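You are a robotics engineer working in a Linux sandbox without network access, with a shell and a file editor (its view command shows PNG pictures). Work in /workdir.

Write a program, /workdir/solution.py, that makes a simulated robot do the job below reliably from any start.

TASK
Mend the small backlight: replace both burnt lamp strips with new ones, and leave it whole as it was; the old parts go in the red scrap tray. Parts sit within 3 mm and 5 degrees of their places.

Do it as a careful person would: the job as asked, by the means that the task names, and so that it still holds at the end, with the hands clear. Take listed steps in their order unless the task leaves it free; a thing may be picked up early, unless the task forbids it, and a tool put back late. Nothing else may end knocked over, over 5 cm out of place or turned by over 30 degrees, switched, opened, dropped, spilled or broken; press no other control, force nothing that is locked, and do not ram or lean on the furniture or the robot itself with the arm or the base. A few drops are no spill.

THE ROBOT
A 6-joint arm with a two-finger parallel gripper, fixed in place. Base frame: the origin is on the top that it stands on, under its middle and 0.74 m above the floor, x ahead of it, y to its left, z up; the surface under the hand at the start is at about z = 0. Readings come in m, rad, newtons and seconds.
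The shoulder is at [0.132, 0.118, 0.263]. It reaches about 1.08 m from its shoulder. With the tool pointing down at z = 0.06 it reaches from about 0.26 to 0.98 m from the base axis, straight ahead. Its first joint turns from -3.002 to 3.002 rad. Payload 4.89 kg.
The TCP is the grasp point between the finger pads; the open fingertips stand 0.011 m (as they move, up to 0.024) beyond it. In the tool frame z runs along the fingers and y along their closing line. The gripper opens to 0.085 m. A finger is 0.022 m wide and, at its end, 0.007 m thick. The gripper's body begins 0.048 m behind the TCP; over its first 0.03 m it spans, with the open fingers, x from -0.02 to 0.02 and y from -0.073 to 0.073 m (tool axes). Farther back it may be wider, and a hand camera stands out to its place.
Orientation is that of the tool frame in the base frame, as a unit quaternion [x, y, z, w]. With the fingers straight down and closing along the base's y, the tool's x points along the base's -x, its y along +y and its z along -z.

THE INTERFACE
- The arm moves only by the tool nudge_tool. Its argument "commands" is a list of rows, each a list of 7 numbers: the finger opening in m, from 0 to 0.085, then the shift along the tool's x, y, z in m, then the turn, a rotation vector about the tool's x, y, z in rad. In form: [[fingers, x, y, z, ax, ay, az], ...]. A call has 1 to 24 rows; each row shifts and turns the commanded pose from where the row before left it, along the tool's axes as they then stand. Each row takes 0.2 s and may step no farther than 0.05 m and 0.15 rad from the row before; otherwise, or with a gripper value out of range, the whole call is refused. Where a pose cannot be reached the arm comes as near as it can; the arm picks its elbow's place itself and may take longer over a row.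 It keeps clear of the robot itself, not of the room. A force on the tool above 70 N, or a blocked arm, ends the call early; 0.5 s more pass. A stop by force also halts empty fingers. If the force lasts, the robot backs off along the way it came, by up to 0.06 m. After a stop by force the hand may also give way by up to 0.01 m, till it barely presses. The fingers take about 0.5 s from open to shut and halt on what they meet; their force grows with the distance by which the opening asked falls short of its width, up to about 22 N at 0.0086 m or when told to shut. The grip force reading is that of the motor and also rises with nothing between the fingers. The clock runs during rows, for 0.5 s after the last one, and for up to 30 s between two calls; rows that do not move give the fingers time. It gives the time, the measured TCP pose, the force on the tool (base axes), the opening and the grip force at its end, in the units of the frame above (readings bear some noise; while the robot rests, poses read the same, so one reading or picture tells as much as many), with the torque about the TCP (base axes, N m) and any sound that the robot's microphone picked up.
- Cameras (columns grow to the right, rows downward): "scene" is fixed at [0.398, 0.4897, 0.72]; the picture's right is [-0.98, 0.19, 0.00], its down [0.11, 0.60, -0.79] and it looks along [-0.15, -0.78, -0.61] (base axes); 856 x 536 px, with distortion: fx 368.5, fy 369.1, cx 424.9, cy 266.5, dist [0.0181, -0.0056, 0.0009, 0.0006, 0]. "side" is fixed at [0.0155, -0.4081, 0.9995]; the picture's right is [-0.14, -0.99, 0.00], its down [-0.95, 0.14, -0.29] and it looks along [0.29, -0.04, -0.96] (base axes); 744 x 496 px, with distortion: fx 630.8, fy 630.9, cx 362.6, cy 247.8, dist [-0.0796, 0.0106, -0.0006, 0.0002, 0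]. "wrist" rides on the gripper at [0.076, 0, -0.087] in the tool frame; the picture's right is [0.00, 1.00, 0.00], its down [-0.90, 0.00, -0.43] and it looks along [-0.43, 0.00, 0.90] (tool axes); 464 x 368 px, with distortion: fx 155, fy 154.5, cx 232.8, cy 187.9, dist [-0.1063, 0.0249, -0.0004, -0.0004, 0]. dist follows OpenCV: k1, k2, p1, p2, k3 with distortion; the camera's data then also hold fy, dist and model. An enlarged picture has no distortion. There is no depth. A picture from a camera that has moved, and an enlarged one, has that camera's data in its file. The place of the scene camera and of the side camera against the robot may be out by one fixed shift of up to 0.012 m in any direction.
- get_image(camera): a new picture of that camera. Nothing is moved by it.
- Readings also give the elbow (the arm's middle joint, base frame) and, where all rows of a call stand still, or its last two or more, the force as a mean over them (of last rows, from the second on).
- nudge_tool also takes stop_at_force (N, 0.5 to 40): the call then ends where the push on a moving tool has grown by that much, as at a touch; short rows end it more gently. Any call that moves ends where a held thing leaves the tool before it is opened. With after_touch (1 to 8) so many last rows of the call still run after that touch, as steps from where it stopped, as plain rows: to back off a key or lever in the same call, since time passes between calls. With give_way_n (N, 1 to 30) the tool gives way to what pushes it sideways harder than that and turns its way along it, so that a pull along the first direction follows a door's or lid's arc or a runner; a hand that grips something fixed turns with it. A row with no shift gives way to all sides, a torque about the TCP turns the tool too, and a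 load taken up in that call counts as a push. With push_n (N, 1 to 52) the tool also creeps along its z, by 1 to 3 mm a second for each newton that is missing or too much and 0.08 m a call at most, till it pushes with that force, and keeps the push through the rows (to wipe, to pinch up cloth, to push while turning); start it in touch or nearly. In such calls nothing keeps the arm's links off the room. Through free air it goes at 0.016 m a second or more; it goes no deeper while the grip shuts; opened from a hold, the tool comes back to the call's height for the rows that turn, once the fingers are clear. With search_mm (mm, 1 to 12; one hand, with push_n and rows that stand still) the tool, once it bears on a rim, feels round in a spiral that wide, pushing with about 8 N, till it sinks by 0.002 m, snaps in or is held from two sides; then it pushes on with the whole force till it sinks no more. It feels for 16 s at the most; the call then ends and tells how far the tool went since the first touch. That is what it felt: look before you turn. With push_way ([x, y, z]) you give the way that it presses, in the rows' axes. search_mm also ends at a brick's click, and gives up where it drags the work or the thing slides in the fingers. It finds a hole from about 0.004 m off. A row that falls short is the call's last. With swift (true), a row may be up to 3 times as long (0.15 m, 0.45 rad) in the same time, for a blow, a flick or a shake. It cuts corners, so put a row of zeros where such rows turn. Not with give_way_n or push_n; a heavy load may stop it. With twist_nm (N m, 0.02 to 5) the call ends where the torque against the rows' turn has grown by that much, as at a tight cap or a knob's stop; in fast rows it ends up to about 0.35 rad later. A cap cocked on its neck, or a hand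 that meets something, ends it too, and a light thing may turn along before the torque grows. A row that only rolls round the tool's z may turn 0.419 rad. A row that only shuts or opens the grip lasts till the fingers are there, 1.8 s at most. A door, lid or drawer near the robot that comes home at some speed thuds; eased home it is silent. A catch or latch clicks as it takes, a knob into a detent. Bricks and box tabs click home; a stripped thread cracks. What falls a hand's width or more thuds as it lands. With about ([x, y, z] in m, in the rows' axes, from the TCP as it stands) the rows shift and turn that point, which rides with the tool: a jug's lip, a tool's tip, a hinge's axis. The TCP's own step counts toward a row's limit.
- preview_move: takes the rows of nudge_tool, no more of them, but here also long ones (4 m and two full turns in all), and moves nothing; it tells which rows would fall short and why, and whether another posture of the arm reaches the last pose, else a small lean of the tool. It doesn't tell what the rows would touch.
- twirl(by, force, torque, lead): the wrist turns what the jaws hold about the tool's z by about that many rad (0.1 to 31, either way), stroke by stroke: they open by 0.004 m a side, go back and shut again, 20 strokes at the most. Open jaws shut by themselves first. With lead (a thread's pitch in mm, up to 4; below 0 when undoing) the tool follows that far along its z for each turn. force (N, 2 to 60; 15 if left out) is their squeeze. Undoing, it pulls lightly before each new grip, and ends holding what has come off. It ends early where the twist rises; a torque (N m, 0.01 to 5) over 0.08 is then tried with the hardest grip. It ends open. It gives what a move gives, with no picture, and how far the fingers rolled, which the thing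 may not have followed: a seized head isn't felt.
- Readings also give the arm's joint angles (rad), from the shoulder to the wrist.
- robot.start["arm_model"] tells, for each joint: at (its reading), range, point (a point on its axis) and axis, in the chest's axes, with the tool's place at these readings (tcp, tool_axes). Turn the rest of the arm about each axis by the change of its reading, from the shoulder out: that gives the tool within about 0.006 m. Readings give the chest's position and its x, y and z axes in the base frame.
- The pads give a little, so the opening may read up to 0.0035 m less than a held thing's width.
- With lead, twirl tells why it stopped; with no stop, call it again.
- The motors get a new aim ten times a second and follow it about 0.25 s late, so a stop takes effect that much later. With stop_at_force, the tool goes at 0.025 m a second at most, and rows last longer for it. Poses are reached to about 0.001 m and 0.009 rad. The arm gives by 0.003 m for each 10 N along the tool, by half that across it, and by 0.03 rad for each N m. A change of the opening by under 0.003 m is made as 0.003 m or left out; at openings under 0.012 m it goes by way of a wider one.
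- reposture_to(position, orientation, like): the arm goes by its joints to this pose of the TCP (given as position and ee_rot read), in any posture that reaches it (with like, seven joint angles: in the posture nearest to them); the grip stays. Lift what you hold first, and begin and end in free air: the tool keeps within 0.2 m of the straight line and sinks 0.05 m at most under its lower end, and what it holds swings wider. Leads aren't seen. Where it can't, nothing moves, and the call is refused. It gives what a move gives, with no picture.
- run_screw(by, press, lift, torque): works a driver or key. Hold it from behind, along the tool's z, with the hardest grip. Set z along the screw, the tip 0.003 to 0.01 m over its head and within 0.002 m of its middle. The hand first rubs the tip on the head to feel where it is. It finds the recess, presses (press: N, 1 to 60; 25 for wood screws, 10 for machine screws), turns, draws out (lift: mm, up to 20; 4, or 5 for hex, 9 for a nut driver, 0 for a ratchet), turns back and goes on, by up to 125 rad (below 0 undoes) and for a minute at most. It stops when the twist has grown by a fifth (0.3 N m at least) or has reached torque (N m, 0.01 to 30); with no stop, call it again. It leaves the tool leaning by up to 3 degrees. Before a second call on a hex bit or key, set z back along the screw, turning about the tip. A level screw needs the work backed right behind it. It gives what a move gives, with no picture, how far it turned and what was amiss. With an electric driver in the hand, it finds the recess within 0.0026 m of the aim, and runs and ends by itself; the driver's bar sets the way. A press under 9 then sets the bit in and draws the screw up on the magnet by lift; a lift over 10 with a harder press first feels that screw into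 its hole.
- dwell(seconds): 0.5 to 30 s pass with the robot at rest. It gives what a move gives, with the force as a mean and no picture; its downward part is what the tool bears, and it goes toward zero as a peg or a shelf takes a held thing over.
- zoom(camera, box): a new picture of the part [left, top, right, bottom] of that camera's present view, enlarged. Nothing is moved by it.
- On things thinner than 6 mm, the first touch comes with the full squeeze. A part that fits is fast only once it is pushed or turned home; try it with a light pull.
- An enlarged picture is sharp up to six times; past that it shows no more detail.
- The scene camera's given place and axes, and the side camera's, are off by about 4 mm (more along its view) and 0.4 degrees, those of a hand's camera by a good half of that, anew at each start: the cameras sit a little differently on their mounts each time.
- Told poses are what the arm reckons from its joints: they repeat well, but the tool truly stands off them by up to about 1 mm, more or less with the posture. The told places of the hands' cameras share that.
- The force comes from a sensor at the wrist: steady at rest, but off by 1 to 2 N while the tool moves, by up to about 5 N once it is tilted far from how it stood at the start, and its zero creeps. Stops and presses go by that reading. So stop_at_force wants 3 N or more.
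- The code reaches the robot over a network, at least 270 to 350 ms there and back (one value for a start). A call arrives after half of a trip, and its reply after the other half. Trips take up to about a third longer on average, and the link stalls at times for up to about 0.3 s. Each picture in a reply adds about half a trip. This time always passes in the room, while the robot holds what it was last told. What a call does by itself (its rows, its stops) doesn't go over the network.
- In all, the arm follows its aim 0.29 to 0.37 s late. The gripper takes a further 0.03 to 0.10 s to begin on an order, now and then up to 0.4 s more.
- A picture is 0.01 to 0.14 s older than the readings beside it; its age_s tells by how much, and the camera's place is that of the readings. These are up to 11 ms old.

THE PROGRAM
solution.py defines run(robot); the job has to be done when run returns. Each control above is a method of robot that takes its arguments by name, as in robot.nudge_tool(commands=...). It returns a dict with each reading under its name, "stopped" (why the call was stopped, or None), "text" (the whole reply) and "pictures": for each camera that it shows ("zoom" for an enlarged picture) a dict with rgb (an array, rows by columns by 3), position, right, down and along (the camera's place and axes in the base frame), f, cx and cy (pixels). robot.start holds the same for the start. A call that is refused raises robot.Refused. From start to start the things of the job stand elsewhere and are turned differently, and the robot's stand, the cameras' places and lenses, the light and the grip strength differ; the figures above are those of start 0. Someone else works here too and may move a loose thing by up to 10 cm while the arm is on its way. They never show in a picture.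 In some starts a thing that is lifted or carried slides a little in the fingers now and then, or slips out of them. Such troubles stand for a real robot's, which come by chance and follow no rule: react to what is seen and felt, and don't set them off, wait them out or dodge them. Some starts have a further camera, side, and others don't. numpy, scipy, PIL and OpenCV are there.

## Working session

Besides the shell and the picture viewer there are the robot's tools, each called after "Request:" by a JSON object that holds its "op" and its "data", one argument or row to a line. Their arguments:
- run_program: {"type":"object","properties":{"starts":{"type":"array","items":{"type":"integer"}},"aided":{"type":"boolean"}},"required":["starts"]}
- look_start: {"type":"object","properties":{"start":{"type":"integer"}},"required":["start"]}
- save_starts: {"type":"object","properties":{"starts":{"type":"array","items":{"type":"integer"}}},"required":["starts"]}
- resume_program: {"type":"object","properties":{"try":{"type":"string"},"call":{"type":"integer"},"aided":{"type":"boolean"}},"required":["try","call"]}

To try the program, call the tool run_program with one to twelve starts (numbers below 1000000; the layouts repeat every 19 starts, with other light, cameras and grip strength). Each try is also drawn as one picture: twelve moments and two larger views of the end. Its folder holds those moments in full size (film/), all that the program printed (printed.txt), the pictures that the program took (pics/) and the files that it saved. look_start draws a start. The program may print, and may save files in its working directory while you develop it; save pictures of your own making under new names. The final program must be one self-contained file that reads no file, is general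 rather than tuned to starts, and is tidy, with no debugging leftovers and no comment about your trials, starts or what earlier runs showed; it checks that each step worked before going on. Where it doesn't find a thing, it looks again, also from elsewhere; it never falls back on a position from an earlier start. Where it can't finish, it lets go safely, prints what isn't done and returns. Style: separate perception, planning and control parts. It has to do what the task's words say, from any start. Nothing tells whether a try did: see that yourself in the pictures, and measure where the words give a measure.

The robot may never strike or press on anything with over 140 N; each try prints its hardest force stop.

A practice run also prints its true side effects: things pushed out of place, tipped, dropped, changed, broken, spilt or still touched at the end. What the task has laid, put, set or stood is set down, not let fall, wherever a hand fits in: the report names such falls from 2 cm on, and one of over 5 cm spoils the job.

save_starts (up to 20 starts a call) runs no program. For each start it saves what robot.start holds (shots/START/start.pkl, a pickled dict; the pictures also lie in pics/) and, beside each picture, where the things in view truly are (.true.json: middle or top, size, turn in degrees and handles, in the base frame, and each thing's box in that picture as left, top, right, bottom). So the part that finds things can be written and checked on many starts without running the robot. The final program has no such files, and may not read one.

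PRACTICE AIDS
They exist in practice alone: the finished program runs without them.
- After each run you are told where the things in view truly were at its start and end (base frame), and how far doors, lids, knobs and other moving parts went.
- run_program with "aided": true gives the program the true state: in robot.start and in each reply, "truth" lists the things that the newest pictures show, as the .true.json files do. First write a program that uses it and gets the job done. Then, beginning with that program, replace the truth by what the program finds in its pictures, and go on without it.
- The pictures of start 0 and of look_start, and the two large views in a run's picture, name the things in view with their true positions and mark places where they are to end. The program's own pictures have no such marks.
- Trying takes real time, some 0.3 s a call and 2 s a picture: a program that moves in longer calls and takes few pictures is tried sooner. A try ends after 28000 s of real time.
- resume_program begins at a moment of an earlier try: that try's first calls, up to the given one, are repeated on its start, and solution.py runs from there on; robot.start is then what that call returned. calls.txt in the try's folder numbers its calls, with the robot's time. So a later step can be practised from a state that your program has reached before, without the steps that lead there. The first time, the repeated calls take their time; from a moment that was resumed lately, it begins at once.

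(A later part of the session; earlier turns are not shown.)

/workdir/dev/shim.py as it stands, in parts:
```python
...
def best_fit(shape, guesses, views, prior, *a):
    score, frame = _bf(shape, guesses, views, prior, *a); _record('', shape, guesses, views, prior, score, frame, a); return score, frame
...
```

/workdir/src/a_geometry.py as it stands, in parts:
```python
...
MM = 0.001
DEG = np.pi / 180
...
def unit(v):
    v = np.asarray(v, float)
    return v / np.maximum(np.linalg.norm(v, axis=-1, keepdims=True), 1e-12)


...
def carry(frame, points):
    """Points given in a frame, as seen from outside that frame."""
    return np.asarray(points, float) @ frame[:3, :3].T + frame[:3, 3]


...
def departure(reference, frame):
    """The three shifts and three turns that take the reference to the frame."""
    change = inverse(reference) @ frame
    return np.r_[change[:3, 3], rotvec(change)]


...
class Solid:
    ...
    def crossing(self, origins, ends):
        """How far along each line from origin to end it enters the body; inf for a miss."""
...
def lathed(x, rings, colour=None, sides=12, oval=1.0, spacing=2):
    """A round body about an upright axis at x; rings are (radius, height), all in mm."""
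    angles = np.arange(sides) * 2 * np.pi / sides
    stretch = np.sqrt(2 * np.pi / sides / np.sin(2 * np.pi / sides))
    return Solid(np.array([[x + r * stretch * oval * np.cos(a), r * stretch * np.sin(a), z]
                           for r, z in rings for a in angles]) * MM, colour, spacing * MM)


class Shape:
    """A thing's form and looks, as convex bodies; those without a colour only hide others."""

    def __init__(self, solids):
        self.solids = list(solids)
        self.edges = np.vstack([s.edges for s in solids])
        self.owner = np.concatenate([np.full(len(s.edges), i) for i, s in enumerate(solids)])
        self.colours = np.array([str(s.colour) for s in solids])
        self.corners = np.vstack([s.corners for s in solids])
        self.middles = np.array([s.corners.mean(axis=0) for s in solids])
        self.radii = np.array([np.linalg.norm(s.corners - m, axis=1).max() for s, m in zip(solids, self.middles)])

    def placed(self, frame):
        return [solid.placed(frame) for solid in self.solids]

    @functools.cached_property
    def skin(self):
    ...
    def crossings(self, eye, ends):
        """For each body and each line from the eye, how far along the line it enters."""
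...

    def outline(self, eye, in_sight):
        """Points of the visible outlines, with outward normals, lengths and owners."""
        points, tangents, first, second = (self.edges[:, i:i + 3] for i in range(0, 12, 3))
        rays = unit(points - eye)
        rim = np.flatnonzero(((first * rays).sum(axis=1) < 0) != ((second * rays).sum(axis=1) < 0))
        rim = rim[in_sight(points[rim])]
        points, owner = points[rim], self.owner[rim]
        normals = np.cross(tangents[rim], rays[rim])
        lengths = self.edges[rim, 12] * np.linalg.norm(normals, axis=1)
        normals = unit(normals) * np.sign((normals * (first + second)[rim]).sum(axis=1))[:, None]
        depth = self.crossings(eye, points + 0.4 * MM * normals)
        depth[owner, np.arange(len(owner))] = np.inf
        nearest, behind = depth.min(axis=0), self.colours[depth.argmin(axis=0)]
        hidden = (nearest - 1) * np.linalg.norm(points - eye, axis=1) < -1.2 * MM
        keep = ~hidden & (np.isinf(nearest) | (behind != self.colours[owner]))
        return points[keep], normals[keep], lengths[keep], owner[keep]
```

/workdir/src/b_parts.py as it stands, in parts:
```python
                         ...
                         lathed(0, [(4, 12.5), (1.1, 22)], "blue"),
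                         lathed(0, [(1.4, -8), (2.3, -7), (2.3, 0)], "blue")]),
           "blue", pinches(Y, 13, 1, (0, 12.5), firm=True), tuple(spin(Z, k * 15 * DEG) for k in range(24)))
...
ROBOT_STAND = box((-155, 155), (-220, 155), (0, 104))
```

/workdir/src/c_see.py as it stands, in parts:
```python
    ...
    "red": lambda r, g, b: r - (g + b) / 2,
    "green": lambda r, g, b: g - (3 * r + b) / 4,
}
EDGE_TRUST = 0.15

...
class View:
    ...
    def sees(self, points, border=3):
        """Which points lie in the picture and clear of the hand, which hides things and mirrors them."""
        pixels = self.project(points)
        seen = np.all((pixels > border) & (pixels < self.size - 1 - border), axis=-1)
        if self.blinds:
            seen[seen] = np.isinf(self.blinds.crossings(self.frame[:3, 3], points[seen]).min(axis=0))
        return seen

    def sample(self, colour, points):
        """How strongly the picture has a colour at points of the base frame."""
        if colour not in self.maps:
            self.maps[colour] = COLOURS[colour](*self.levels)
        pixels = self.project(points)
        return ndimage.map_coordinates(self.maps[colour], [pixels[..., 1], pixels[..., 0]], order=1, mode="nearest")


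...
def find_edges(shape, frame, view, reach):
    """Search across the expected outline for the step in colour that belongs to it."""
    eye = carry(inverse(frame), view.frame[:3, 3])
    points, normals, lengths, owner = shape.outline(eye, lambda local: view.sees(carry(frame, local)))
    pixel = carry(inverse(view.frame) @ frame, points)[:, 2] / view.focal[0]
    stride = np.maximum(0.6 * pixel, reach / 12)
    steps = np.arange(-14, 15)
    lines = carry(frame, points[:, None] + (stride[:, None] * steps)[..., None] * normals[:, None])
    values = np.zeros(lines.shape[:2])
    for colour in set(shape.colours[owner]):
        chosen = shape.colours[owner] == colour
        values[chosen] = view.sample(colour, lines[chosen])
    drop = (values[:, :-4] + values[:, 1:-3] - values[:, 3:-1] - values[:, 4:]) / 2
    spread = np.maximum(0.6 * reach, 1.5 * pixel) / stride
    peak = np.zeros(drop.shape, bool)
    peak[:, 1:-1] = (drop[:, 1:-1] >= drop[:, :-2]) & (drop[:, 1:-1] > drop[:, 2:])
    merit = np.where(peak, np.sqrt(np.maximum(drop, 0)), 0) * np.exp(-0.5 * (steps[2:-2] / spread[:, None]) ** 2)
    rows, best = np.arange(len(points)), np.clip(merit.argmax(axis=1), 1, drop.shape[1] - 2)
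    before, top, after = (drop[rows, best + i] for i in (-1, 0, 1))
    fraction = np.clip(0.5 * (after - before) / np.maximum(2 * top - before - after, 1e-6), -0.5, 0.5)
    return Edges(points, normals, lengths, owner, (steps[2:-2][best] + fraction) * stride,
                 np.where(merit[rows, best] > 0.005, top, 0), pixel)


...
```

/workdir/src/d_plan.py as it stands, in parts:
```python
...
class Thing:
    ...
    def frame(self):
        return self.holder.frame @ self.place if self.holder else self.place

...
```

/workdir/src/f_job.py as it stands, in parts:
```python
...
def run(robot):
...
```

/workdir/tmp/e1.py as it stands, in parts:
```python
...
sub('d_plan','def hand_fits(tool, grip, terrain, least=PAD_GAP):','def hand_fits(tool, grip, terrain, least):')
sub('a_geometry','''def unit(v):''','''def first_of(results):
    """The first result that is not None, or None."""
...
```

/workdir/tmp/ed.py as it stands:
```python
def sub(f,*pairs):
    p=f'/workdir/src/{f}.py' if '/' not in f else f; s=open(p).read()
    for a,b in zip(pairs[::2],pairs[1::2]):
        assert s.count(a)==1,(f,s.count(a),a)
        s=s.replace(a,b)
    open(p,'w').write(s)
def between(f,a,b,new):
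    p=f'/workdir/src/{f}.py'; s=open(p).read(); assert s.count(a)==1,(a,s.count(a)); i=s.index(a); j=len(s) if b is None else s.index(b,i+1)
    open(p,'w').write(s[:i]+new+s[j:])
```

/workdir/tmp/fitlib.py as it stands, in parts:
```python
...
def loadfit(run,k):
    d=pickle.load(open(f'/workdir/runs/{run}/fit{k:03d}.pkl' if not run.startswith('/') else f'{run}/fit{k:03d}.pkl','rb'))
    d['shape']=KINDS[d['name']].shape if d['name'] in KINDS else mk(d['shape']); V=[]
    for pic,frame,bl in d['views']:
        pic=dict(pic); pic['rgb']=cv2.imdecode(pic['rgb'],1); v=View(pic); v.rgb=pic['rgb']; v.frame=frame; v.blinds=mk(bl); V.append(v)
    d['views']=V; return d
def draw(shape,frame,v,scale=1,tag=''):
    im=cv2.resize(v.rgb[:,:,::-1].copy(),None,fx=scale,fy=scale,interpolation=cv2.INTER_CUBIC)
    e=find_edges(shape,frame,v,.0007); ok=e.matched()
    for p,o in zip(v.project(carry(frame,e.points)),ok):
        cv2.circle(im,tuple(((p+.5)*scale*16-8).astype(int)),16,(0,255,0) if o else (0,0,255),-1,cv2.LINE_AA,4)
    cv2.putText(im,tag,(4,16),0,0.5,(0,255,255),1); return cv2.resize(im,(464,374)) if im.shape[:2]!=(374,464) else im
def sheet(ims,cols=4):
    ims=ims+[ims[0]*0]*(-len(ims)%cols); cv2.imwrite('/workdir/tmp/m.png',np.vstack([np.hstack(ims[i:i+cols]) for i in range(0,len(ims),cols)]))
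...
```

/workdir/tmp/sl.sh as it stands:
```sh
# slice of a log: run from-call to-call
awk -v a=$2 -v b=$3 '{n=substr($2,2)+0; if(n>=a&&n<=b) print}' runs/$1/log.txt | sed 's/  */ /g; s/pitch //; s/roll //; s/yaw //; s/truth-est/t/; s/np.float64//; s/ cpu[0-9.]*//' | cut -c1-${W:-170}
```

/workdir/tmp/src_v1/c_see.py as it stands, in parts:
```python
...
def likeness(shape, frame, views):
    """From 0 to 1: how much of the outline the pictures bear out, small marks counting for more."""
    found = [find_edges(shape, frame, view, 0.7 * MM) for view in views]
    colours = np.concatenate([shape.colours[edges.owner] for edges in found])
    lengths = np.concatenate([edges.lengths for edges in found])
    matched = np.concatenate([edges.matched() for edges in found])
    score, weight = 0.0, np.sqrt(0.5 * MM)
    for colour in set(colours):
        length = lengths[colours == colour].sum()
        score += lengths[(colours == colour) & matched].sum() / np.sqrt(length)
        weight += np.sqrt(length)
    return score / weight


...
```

```bash
cd /workdir && cat tmp/fitlib.py | head -50; python3 tmp/fitlib.py 015_start20 42:0 45:1 46:1 48:1 51:0 43:1
```

```text
import pickle,sys,glob,os
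exec(''.join(open(f).read() for f in sorted(glob.glob('/workdir/src/[a-e]_*.py'))))
np.set_printoptions(precision=1,suppress=True,linewidth=200)
KINDS={k.name:k for k in (NEW_STRIP,BURNT_STRIP,PEG)}
def mk(so): return None if so is None else Shape([Solid(*s) for s in so])
def loadfit(run,k):
    d=pickle.load(open(f'/workdir/runs/{run}/fit{k:03d}.pkl' if not run.startswith('/') else f'{run}/fit{k:03d}.pkl','rb'))
    d['shape']=KINDS[d['name']].shape if d['name'] in KINDS else mk(d['shape']); V=[]
    for pic,frame,bl in d['views']:
        pic=dict(pic); pic['rgb']=cv2.imdecode(pic['rgb'],1); v=View(pic); v.rgb=pic['rgb']; v.frame=frame; v.blinds=mk(bl); V.append(v)
    d['views']=V; return d
def draw(shape,frame,v,scale=1,tag=''):
    im=cv2.resize(v.rgb[:,:,::-1].copy(),None,fx=scale,fy=scale,interpolation=cv2.INTER_CUBIC)
    e=find_edges(shape,frame,v,.0007); ok=e.matched()
    for p,o in zip(v.project(carry(frame,e.points)),ok):
        cv2.circle(im,tuple(((p+.5)*scale*16-8).astype(int)),16,(0,255,0) if o else (0,0,255),-1,cv2.LINE_AA,4)
    cv2.putText(im,tag,(4,16),0,0.5,(0,255,255),1); return cv2.resize(im,(464,374)) if im.shape[:2]!=(374,464) else im
def sheet(ims,cols=4):
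    ims=ims+[ims[0]*0]*(-len(ims)%cols); cv2.imwrite('/workdir/tmp/m.png',np.vstack([np.hstack(ims[i:i+cols]) for i in range(0,len(ims),cols)]))
if __name__=='__main__':
    ims=[]
    for a in sys.argv[1:]:
        if 'start' in a or '/' in a: run=a; continue
        k,*w=a.split(':'); d=loadfit(run,int(k))
        for i,v in enumerate(d['views']):
            if not w or str(i) in w: ims.append(draw(d['shape'],d['frame'],v,tag=f"{run[-7:]} {k}:{i} {d['score']:.2f}"))
    sheet(ims)
```

View /workdir/tmp/m.png

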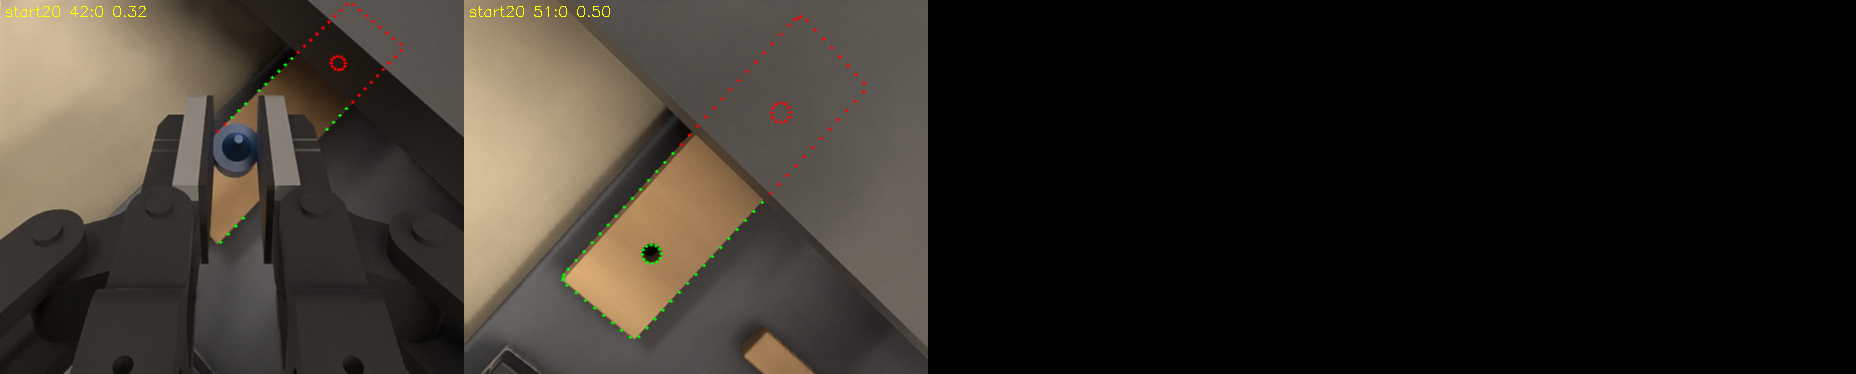

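```bash
cd /workdir && python3 tmp/fitlib.py 015_start20 43 45 46 48 39 40 015_start32 41:1 42:1
```

```text
(no output)
```

View /workdir/tmp/m.png

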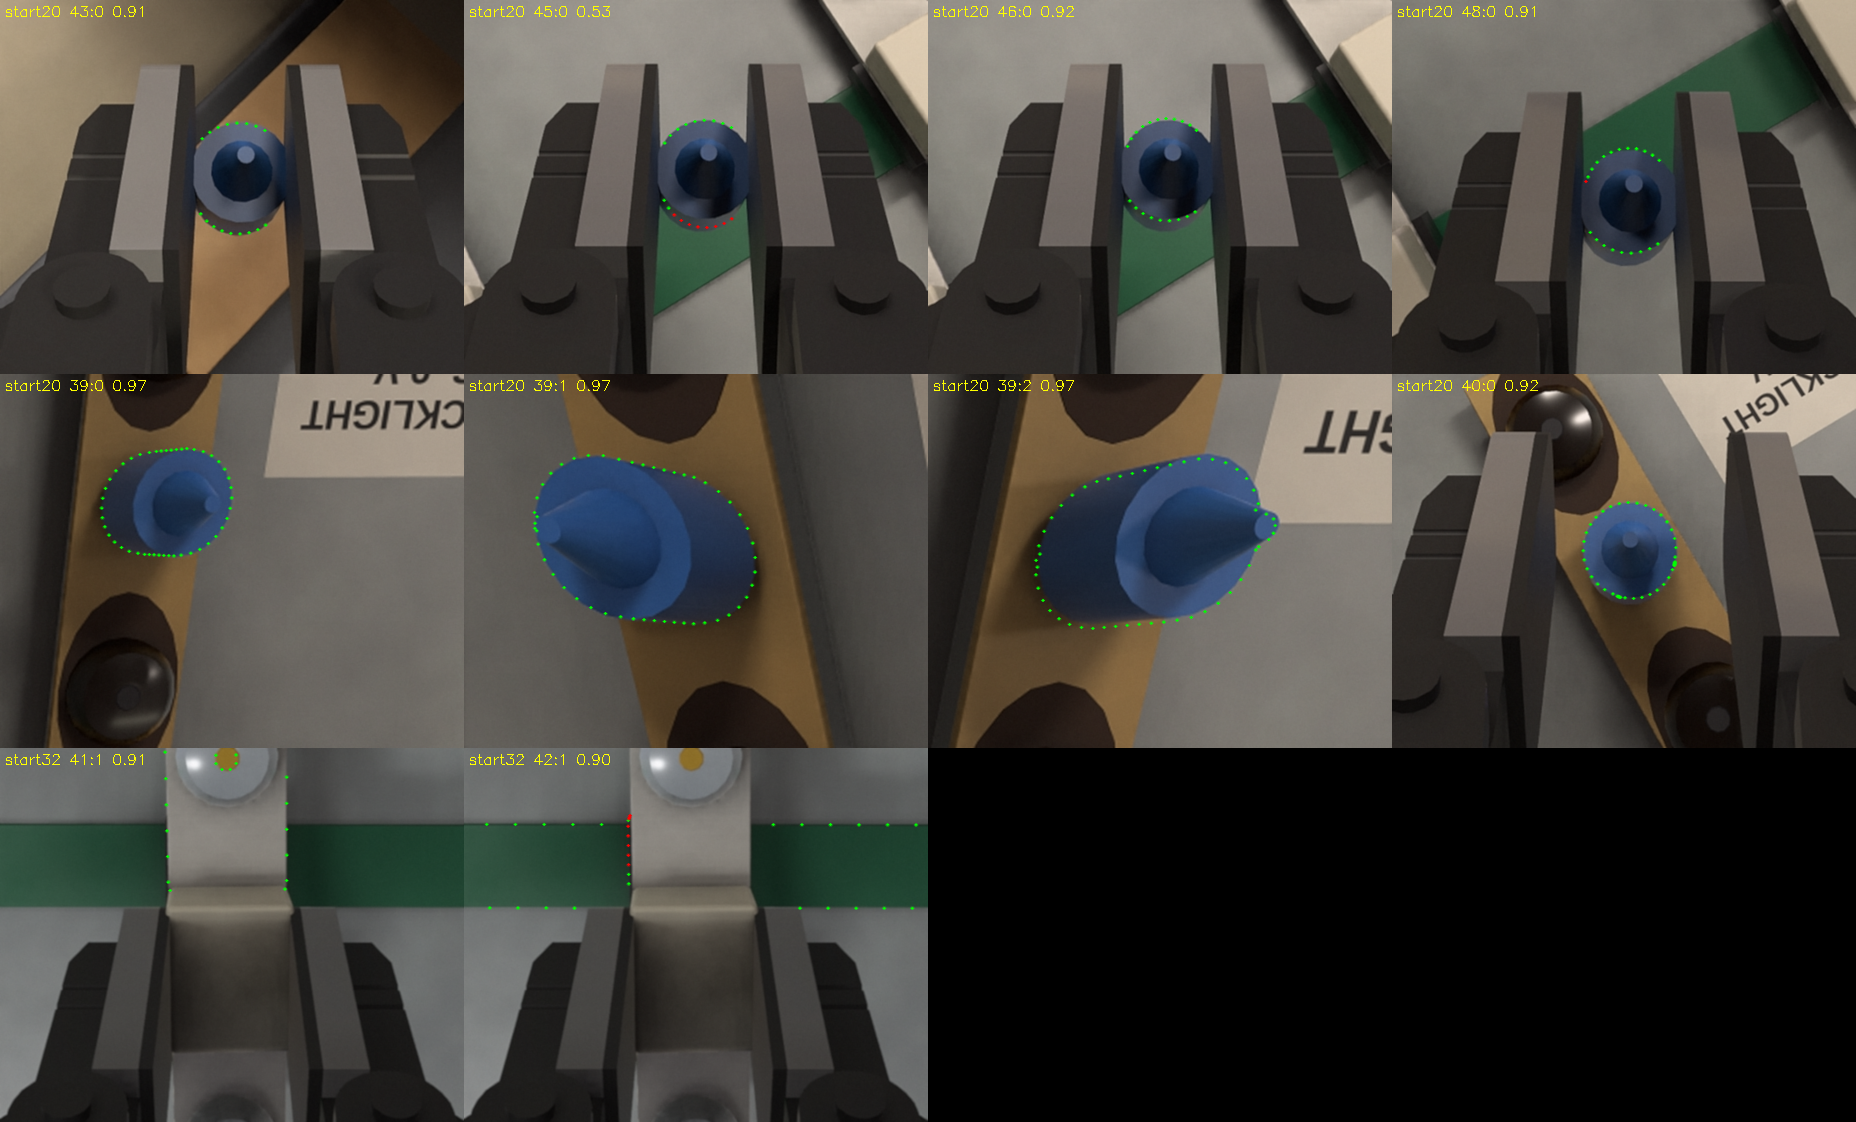

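```bash
cd /workdir && sh tmp/sl.sh 015_start30 176 262 | grep -v "preview\|look_from\|placement\|None)$\|fixture" | cut -c1-175 | grep -v " mv[0-9]* g[0-9]* f- " ; echo; sh tmp/sl.sh 015_start25 190 200 | grep -v "preview\|None)$" | cut -c1-175; echo; sh tmp/sl.sh 015_start24 186 200 | grep -v "preview\|None)$" | cut -c1-175
```

```text
 270.2 #176 fit041 burnt strip n1 like 0.91 [287.1 -12.0 21.7 | -90.0 -4.8 -0.6] moved [-0.9 0.2 1.3] [-0.7 -4.7 -0.1] t [-0.3 -0.3 -1.7]
 270.2 #176 leave
 270.2 #176 bring DONE burnt strip -> scrap tray real 434
 270.2 #178 transfer ('new strip', 'backlight', 96, ((1.05), 0.0032, '[-286.2 44.6 50.1 | -167.5 -9.8 4.3]'))
 278.5 #182 fit042 new strip n1 like 0.07 [-297.7 39.6 24.6 | -76.5 -4.8 139.9] moved [ 0.3 -0.3 -1. ] [-0.2 0.5 0.2] t [-2.2 9.7 -5. ]
 278.5 #182 take TROUBLE a new strip is not where it was expected
 281.2 #183 get_clear
 285.5 #186 sightings ['[-308.4 37.2 20.0 | 93.0', '[-148.6 -0.4 20.0 | yaw 90.0', '[-145.4 -129.3 20.0 | yaw 174.0', '[-270.6 21.7 20.0 | yaw 90.0', '[-322.6 40.2 20.0 |
 285.5 #187 fit043 new strip n96 like 0.97 [-309.1 37.2 20.3 | -85.9 -0.2 178.6] moved [ 4.1 -2.9 11.3] [ 1.8 -179.8 -2.2] t [-0.2 -0.6 -0.3]
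 285.5 #188 fit044 new strip n96 like 0.36 [-139.6 -131.4 19.0 | 175.4 -1.5 173.1] moved [ 2.8 -4.2 10. ] [173. 2. 2.4] t [131.1 9.9 7.9]
 285.5 #189 fit045 new strip n96 like 0.33 [-274.5 21.6 8.2 | 88.8 -7.1 -171.0] moved [ 4.8 1.9 -0.8] [-170.8 0.9 -10.7] t [15.1 33.8 11.7]
 285.5 #190 fit046 new strip n96 like 0.23 [-329.9 38.6 1.2 | -96.4 -0.2 138.0] moved [ 7.8 -2.8 -7.8] [138. -0.6 -0. ] t [ -1.8 -22.6 18.2]
 299.5 #196 fit047 new strip n97 like 0.99 [-309.2 37.2 20.2 | -85.9 -0.1 179.3] moved [0. 0.1 0. ] [ 0.7 -0.1 0. ] t [-0.2 -0.7 -0.2]
 299.5 #196 find_part
 299.5 #198 transfer ('new strip', 'backlight', 96, ((1.05), 0.0032, '[-302.2 37.7 48.8 | -176.0 -30.7 0.1]'))
 309.5 #202 fit048 new strip n1 like 0.98 [-309.0 37.2 20.3 | -85.9 -0.2 -179.4] moved [ 0. -0.2 -0.1] [1.3 0.1 0. ] t [-0.2 -0.4 -0.3]
 312.4 #203 mv2 g14 f6 [-302.6 37.1 58.6 | -176.0 -29.2 0.1] F [0.7 0.3 0.2] w13.7/0 
 314.5 #204 mv5 g14 f6 [-302.4 38.2 49.0 | -176.0 -29.2 0.1] F [0.4 0.1 0.3] w13.7/0 
 319.2 #206 mv6 g0 f38 [-302.5 37.9 97.7 | -176.0 -29.7 0.1] F [0.7 0.2 0. ] w3.6/35 
 319.2 #206 take
 323.5 #210 fit049 new strip n1 like 0.70 [-99.2 1.2 71.6 | -89.8 -0.2 -121.1] moved [-0.1 -0.5 0.3] [-1.4 -0.1 -0.2] t [-0.3 0.1 -0.6]
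 323.5 #210 fit050 new strip n30 like 0.73 [-98.1 0.7 71.2 | -89.8 -0.2 -116.8] moved [ 0.4 -0.6 1.5] [ 2.9 -0. -0.2] t [ 0.2 1.3 -0.3]
 328.0 #211 mv3 g0 f6 [-122.4 0.0 52.7 | -179.8 31.3 0.1] F [ 0.1 -1.3 -0.2] w3.6/36 
 330.3 #212 mv6 g0 f6 [-122.5 0.2 47.9 | -179.9 31.4 0.1] F [-0.3 -0.8 1.9] w3.6/35 
 331.5 #213 lower (np.True_, '[-122.2 0.0 48.3 | 179.8 31.5 -0.1]')
 335.1 #217 fit052 new strip n1 like 0.23 [-101.4 0.5 28.5 | -89.9 -0.0 -129.5] moved [-0.3 0.8 -1.2] [-9.6 -0.1 -0. ] t [-0.5 3.7 -4.2]
 335.1 #217 leave TROUBLE a new strip is not where it was expected
 338.0 #218 get_clear
 343.0 #221 sightings ['[-50.0 0.2 20.0 | 90.0', '[99.6 -121.0 20.0 | yaw -168.0', '[-153.9 3.0 20.0 | yaw -93.0', '[-0.2 -142.2 20.0 | yaw -168.0', '[-268.6 161.6 20.0 |
 343.0 #222 fit053 new strip n96 like 0.16 [96.4 -121.4 18.6 | -169.1 0.4 97.2] moved [12.2 -5.3 9.6] [97.2 -0.6 -1.1] t [119.3 -54.4 6.7]
 343.0 #223 fit054 new strip n96 like 0.24 [5.9 -145.5 8.9 | -169.4 0.8 -173.0] moved [-0.5 -0.6 -0.1] [-173. 2.2 1. ] t [145.6 55.6 18.1]
 343.0 #224 fit055 new strip n96 like 0.12 [-267.3 165.3 18.4 | 91.0 1.1 -40.2] moved [ 0.6 -11.2 9.4] [-40.2 1.7 -1.6] t [-165.3 -119.1 5.1]
 343.0 #225 fit056 new strip n96 like 0.18 [101.0 128.3 6.8 | -10.3 -1.9 123.6] moved [ 8.8 -0.4 -2.2] [ 0.9 -156.4 -83.9] t [-126.7 -49.7 19.3]
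 352.4 #228 sightings ['[-148.0 0.2 20.0 | 90.0', '[100.0 -123.0 20.0 | yaw -168.0', '[-21.7 -146.8 20.0 | yaw -168.0', '[-48.0 0.2 20.0 | yaw 90.0', '[-178.1 -144.5 20.0
 352.4 #229 fit057 new strip n96 like 0.21 [115.2 -126.5 7.2 | 8.0 0.9 -106.4] moved [ 1.2 0.1 -1.8] [ -5.8 -142.7 106.8] t [124.4 -35.5 18.4]
 352.4 #230 fit058 new strip n96 like 0.28 [-22.6 -139.1 27.4 | 10.4 -1.8 -175.8] moved [ 9.6 -14. 18.4] [ -2.4 -178. 6.5] t [138.9 27. -0.4]
 352.4 #231 fit059 new strip n96 like 0.25 [-184.3 -148.3 8.9 | 164.2 2.2 173.2] moved [11.4 0.4 -0.1] [173.2 -1. -3.3] t [148. -34.6 18.1]
 352.4 #232 fit060 new strip n96 like 0.69 [-106.0 0.1 26.8 | -89.1 2.9 -59.3] moved [ 6.1 7.2 17.8] [ 3.3 88. -154.5] t [-0.1 -0.7 -4.8]
 365.9 #238 fit061 new strip n97 like 0.79 [-105.4 -0.0 22.9 | 90.3 -0.5 89.5] moved [ 0.3 3.7 -1.5] [ -0.1 46.3 171.4] t [-0.1 0.2 0.1]
 365.9 #238 find_part
 365.9 #240 transfer ('new strip', 'backlight', 96, ((1.3), 0.022, '[-87.6 -0.1 44.5 | 0.4 14.5 0.6]'))
 376.2 #244 fit062 new strip n1 like 0.86 [-105.7 0.6 23.7 | 89.9 -0.1 90.5] moved [ 0.6 0.8 -0.3] [ 1. -0.4 -0.4] t [-0.6 -0.1 -0.7]
 379.1 #245 mv2 g30 f6 [-87.8 0.4 54.8 | -0.1 15.4 0.3] F [0.3 0. 0.1] w30.0/0 
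 381.1 #246 mv5 g30 f6 [-87.7 0.5 44.9 | -0.1 16.0 0.2] F [0.2 0.3 0. ] w30.0/0 
 385.5 #248 mv6 g0 f38 [-88.1 0.3 87.6 | -0.2 16.1 -0.2] F [ 0.3 -0.6 -0.3] w22.1/40 
 385.5 #248 take
 395.3 #253 fit063 new strip n1 like 0.96 [-0.5 0.4 65.8 | -90.0 0.4 14.8] moved [-0.6 -0.6 0.4] [-0.7 -0. 0. ] t [-0.5 -0.4 0.3]
 399.3 #254 mv3 g0 f6 [16.4 -0.1 50.2 | 179.8 -59.7 0.3] F [ 0.7 1.2 -0.2] w22.1/40 
 401.5 #255 mv6 g0 f6 [16.4 -0.0 45.6 | 179.9 -59.8 0.1] F [0.4 1.6 3.4] w22.1/40 
 402.7 #256 lower (np.True_, '[16.6 -0.2 46.3 | -179.9 -59.3 -0.0]')
 406.2 #260 fit065 new strip n1 like 0.38 [0.1 -0.4 23.6 | -90.1 -0.0 26.5] moved [0.7 0. 0. ] [11.5 -0. -0.2] t [ 0.3 -3.2 -1.4]
 406.2 #260 leave TROUBLE a new strip is not where it was expected
 409.0 #261 get_clear

 294.7 #190 fit043 new strip n1 like 0.52 [-0.1 0.0 22.0 | 90.4 -0.1 -26.4] moved [-0.1 0. -1.2] [-11.4 -0.2 0.1] t [-0.7 -4. 0.2]
 294.7 #190 leave
 294.7 #192 transfer ('new strip', 'backlight', 1, ((1.21), 0.018000000000000002, '[-13.3 -0.1 48.7 | 90.4 -0.1 -26.4]'))
 302.4 #194 mv23 g26 f- [-32.9 -0.4 87.3 | 90.5 -0.1 -26.0] F [-0.7 1.1 -1.5] w26.0/0 
 302.4 #196 fit044 fixture87 n1 like 0.75 [-0.4 0.2 0.6 | -0.1 -0.1 0.0] moved [-0. 0.1 0.6] [ 0. -0.1 -0.3] 
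 302.4 #196 fit045 new strip n1 like 0.97 [2.5 -0.0 22.5 | 90.5 -0.1 0.7] moved [-0.1 -2. -1.8] [27.2 -0.1 0.4] t [-0.7 -0.5 -0.5]
 302.4 #196 take TROUBLE a new strip has been moved
 305.4 #197 mv4 g26 f- [-41.4 -0.4 105.1 | 90.5 -0.1 -26.0] F [-0.3 1. -2.3] w26.0/0 
 305.4 #197 get_clear
 305.4 #199 transfer ('new strip', 'backlight', 1, ((0.24), 0.018000000000000002, '[2.7 -0.1 46.3 | 90.5 -0.1 0.7]'))

 282.8 #186 mv10 g0 f10 [49.4 -5.5 49.9 | 89.5 -16.8 -0.0] F [ 0.4 2.9 11.2] w18.1/29 stopped in row 10: the force on the tool changed by as much as was ask
 285.2 #187 mv9 g0 f22 [49.4 -5.4 49.8 | 89.7 -16.8 -0.3] F [0.1 0.8 3.2] w18.1/29 stopped in row 8: the force on the tool changed by as much as was aske
 286.4 #188 mv1 g0 f- [49.5 -5.4 49.8 | 89.8 -16.8 -0.4] F [0. 0.7 2.6] w18.1/28 
 286.4 #188 lower (np.True_, '[48.7 -5.1 47.8 | 89.6 -16.8 -0.0]')
 287.7 #189 mv1 g26 f- [49.4 -5.3 48.7 | 89.8 -16.8 -0.4] F [-0.2 0.6 1.4] w26.0/0 
 289.7 #190 mv5 g26 f- [49.5 -5.6 82.8 | 89.8 -16.8 -0.4] F [0.3 0.6 0.5] w26.0/0 
 289.7 #192 fit043 fixture87 n1 like 0.94 [-0.1 -0.3 0.3 | 0.2 0.2 -0.0] moved [ 0.4 -0.1 0.3] [-0. 0.2 0.1] 
 289.7 #192 fit044 new strip n1 like 0.99 [50.1 -0.5 24.5 | -89.5 0.1 -0.4] moved [0.3 0.1 1.3] [-0.2 0.1 0.3] t [ 1.4 0.7 -0.5]
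 292.2 #193 mv1 g0 f- [49.4 -5.6 82.7 | 89.8 -16.8 -0.4] F [0.1 0.5 0.3] w0.0/23 
 294.1 #194 mv2 g0 f6 [49.4 3.2 65.6 | 89.8 -16.8 -0.3] F [-0.3 0.5 1. ] w0.0/24 
 297.7 #195 mv13 g0 f32 [49.7 3.6 60.7 | 89.7 -16.9 -0.3] F [-0. 8.8 30.4] w0.0/19 snap 
 298.8 #196 mv1 g0 f- [49.5 4.0 61.1 | 89.8 -16.8 -0.4] F [-0.6 0.3 2.3] w0.0/23 
 300.6 #197 mv4 g0 f- [49.3 3.9 82.2 | 89.8 -16.8 -0.4] F [-0.3 0.3 0.5] w0.0/23 
 301.9 #198 mv1 g26 f- [49.2 3.8 83.2 | 89.8 -16.8 -0.4] F [-0.2 0.6 0.5] w26.0/0 
 301.9 #198 press_home
 301.9 #200 fit045 fixture87 n1 like 0.97 [0.0 0.1 0.1 | 0.2 0.0 0.0] moved [0.1 0.4 0.1] [0. 0. 0.] 
 301.9 #200 fit046 new strip n1 like 0.98 [50.0 0.1 23.3 | -89.7 0.2 -0.4] moved [ 0.2 -0. 0.2] [-0.3 0.2 0.2] t [ 0.8 0.6 -0.3]
 301.9 #200 leave
 301.9 #200 bring DONE new strip -> backlight real 493
```

```bash
cd /workdir && cp -r src tmp/src_v2 && python3 - <<'EOF'
import sys; sys.path.insert(0,'tmp')
from ed import *
sub('a_geometry', '''    """A thing's form and looks, as convex bodies; those without a colour only hide others."""

    def __init__(self, solids):
        self.solids = list(solids)
''', '''    """A thing's form and looks, as convex bodies; those without a colour only hide others.

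    A shaded thing also shows the edges that lie inside its outline, as steps in brightness.
    """

    def __init__(self, solids, shaded=False):
        self.solids, self.shaded = list(solids), shaded
''')
between('a_geometry', '    def outline(self, eye, in_sight):', None, '''    def outline(self, eye, in_sight):
        """Points of the visible edges, with outward normals, lengths, owners and the colours that mark them."""
        points, tangents, first, second = (self.edges[:, i:i + 3] for i in range(0, 12, 3))
        rays = unit(points - eye)
        faces_seen = sum((face * rays).sum(axis=1) < 0 for face in (first, second))
        crease = (faces_seen == 2) & ((first * second).sum(axis=1) < 0.5) & self.shaded
        rim = np.flatnonzero((faces_seen == 1) | crease)
        rim = rim[in_sight(points[rim])]
        points, owner = points[rim], self.owner[rim]
        normals = np.cross(tangents[rim], rays[rim])
        lengths = self.edges[rim, 12] * np.linalg.norm(normals, axis=1)
        normals = unit(normals) * np.copysign(1, (normals * (first + second)[rim]).sum(axis=1))[:, None]
        depth = self.crossings(eye, points + 0.4 * MM * normals)
        depth[owner, np.arange(len(owner))] = np.inf
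        nearest, behind = depth.min(axis=0), self.colours[depth.argmin(axis=0)]
        hidden = (nearest - 1) * np.linalg.norm(points - eye, axis=1) < -1.2 * MM
        inner = crease[rim] | (np.isfinite(nearest) & (behind == self.colours[owner]))
        keep = ~hidden & (~inner | self.shaded)
        return points[keep], normals[keep], lengths[keep], owner[keep], np.where(inner, "shade", self.colours[owner])[keep]
''')
sub('b_parts', '''lathed(0, [(1.4, -8), (2.3, -7), (2.3, 0)], "blue")]),''', '''lathed(0, [(1.4, -8), (2.3, -7), (2.3, 0)], "blue")], shaded=True),''')
sub('c_see', '''    "green": lambda r, g, b: g - (3 * r + b) / 4,
''', '''    "green": lambda r, g, b: g - (3 * r + b) / 4,
    "shade": lambda r, g, b: (g + b) / 2,
''', '''    points, normals, lengths, owner = shape.outline(''', '''    points, normals, lengths, owner, colours = shape.outline(''',
'''    for colour in set(shape.colours[owner]):
        chosen = shape.colours[owner] == colour
        values[chosen] = view.sample(colour, lines[chosen])
    drop = (values[:, :-4] + values[:, 1:-3] - values[:, 3:-1] - values[:, 4:]) / 2
''', '''    for colour in set(colours):
        values[colours == colour] = view.sample(colour, lines[colours == colour])
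    drop = (values[:, :-4] + values[:, 1:-3] - values[:, 3:-1] - values[:, 4:]) / 2
    drop[colours == "shade"] = np.abs(drop[colours == "shade"]) * (reach < 2.5 * MM)
''',
'''        seen = np.all((pixels > border) & (pixels < self.size - 1 - border), axis=-1)
        if self.blinds:
            seen[seen] = np.isinf(self.blinds.crossings(self.frame[:3, 3], points[seen]).min(axis=0))
''', '''        seen = np.all((pixels > border) & (pixels < self.size - 1 - border), axis=-1)
        seen[seen] = ROBOT_STAND.crossing(self.frame[:3, 3], points[seen]) > 1
        if self.blinds:
            seen[seen] = np.isinf(self.blinds.crossings(self.frame[:3, 3], points[seen]).min(axis=0))
''', '''lie in the picture and clear of the hand, which hides things and mirrors them."""''', '''lie in the picture, clear of the robot's stand and of the hand, which also mirrors things."""''')
EOF
cat > tmp/refit.py <<'EOF'
import sys; sys.path.insert(0,'/workdir/tmp')
from fitlib import *
ims=[]
for a in sys.argv[1:]:
    if 'start' in a: run=a; continue
    k,*w=a.split(':'); d=loadfit(run,int(k))
    s,f=best_fit(d['shape'],d['guesses'],d['views'],d['prior'],*d['reaches'])
    c=carry(f,(0,0,.007 if d['name']=='peg' else .002)); near=[np.array(x['centre'])-c for x in d['truth'] if 'centre' in x and x['name'].split()[-1]==d['name'].split()[-1]]
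    dd=departure(d['guesses'][0],f)
    print(run,k,d['name'],len(d['guesses']),f"{d['score']:.2f} -> {s:.2f}",dd[:3]*1e3,dd[3:]/DEG,min(near,key=np.linalg.norm)*1e3 if near else '')
    for i,v in enumerate(d['views']):
        if not w or str(i) in w: ims.append(draw(d['shape'],f,v,tag=f"{run[-7:]} {k}:{i} {s:.2f}"))
sheet(ims)
EOF
python3 tmp/refit.py 015_start20 42:0 51:0 43 45 46 48 39:1 40 37 53:1 41 38
```

```text
015_start20 42 fixture3 1 0.32 -> 0.90 [-0.  -0.2  0.1] [-0.  -0.   0.6] 
015_start20 51 fixture3 1 0.50 -> 0.96 [-6.6 -1.   0.5] [-0. -0.  1.] 
015_start20 43 peg 1 0.91 -> 0.93 [ 0.4  0.5 -0.3] [-0.4 -0.7  0. ] [ 0.  -1.3 -1.4]
015_start20 45 peg 1 0.53 -> 0.73 [-0.4  0.6 -1.2] [ 0.3  0.5 -0. ] [ 0.1 -0.9 -1.4]
015_start20 46 peg 30 0.92 -> 0.86 [-2.7  1.9 -3.3] [5.6 9.8 0.1] [ 1.3 -1.6  0.8]
015_start20 48 peg 1 0.91 -> 0.74 [-0.1  0.3 -0.4] [-0.4 -0.6  0. ] [ 0.9 -1.2  5.8]
015_start20 39 peg 40 0.97 -> 0.89 [-0.  -2.1  5.4] [ 3.  -0.4  0.9] [-0.1 -1.1 -0.5]
015_start20 40 peg 1 0.92 -> 0.75 [-0.9  0.6  0.1] [2.8 2.9 0.2] [ 0.4 -1.3 -0.6]
015_start20 37 peg 1 0.92 -> 0.74 [-0.  -0.  -0.1] [-0.  0. -0.] [ 0.5 -1.4 -0.3]
015_start20 53 peg 40 0.98 -> 0.95 [-6.6  1.8 -1. ] [ 0.5  0.7 -2.8] [ 0.7 -1.2  0.1]
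015_start20 41 peg 1 0.92 -> 0.90 [0.9 0.4 0.2] [-0.5 -0.8  0. ] [-0.  -0.9 -1.2]
015_start20 38 peg 39 0.92 -> 0.82 [-1.  -8.5 23.9] [-2.7 -4.   0.1] [-0.1 -1.  -0.9]
```

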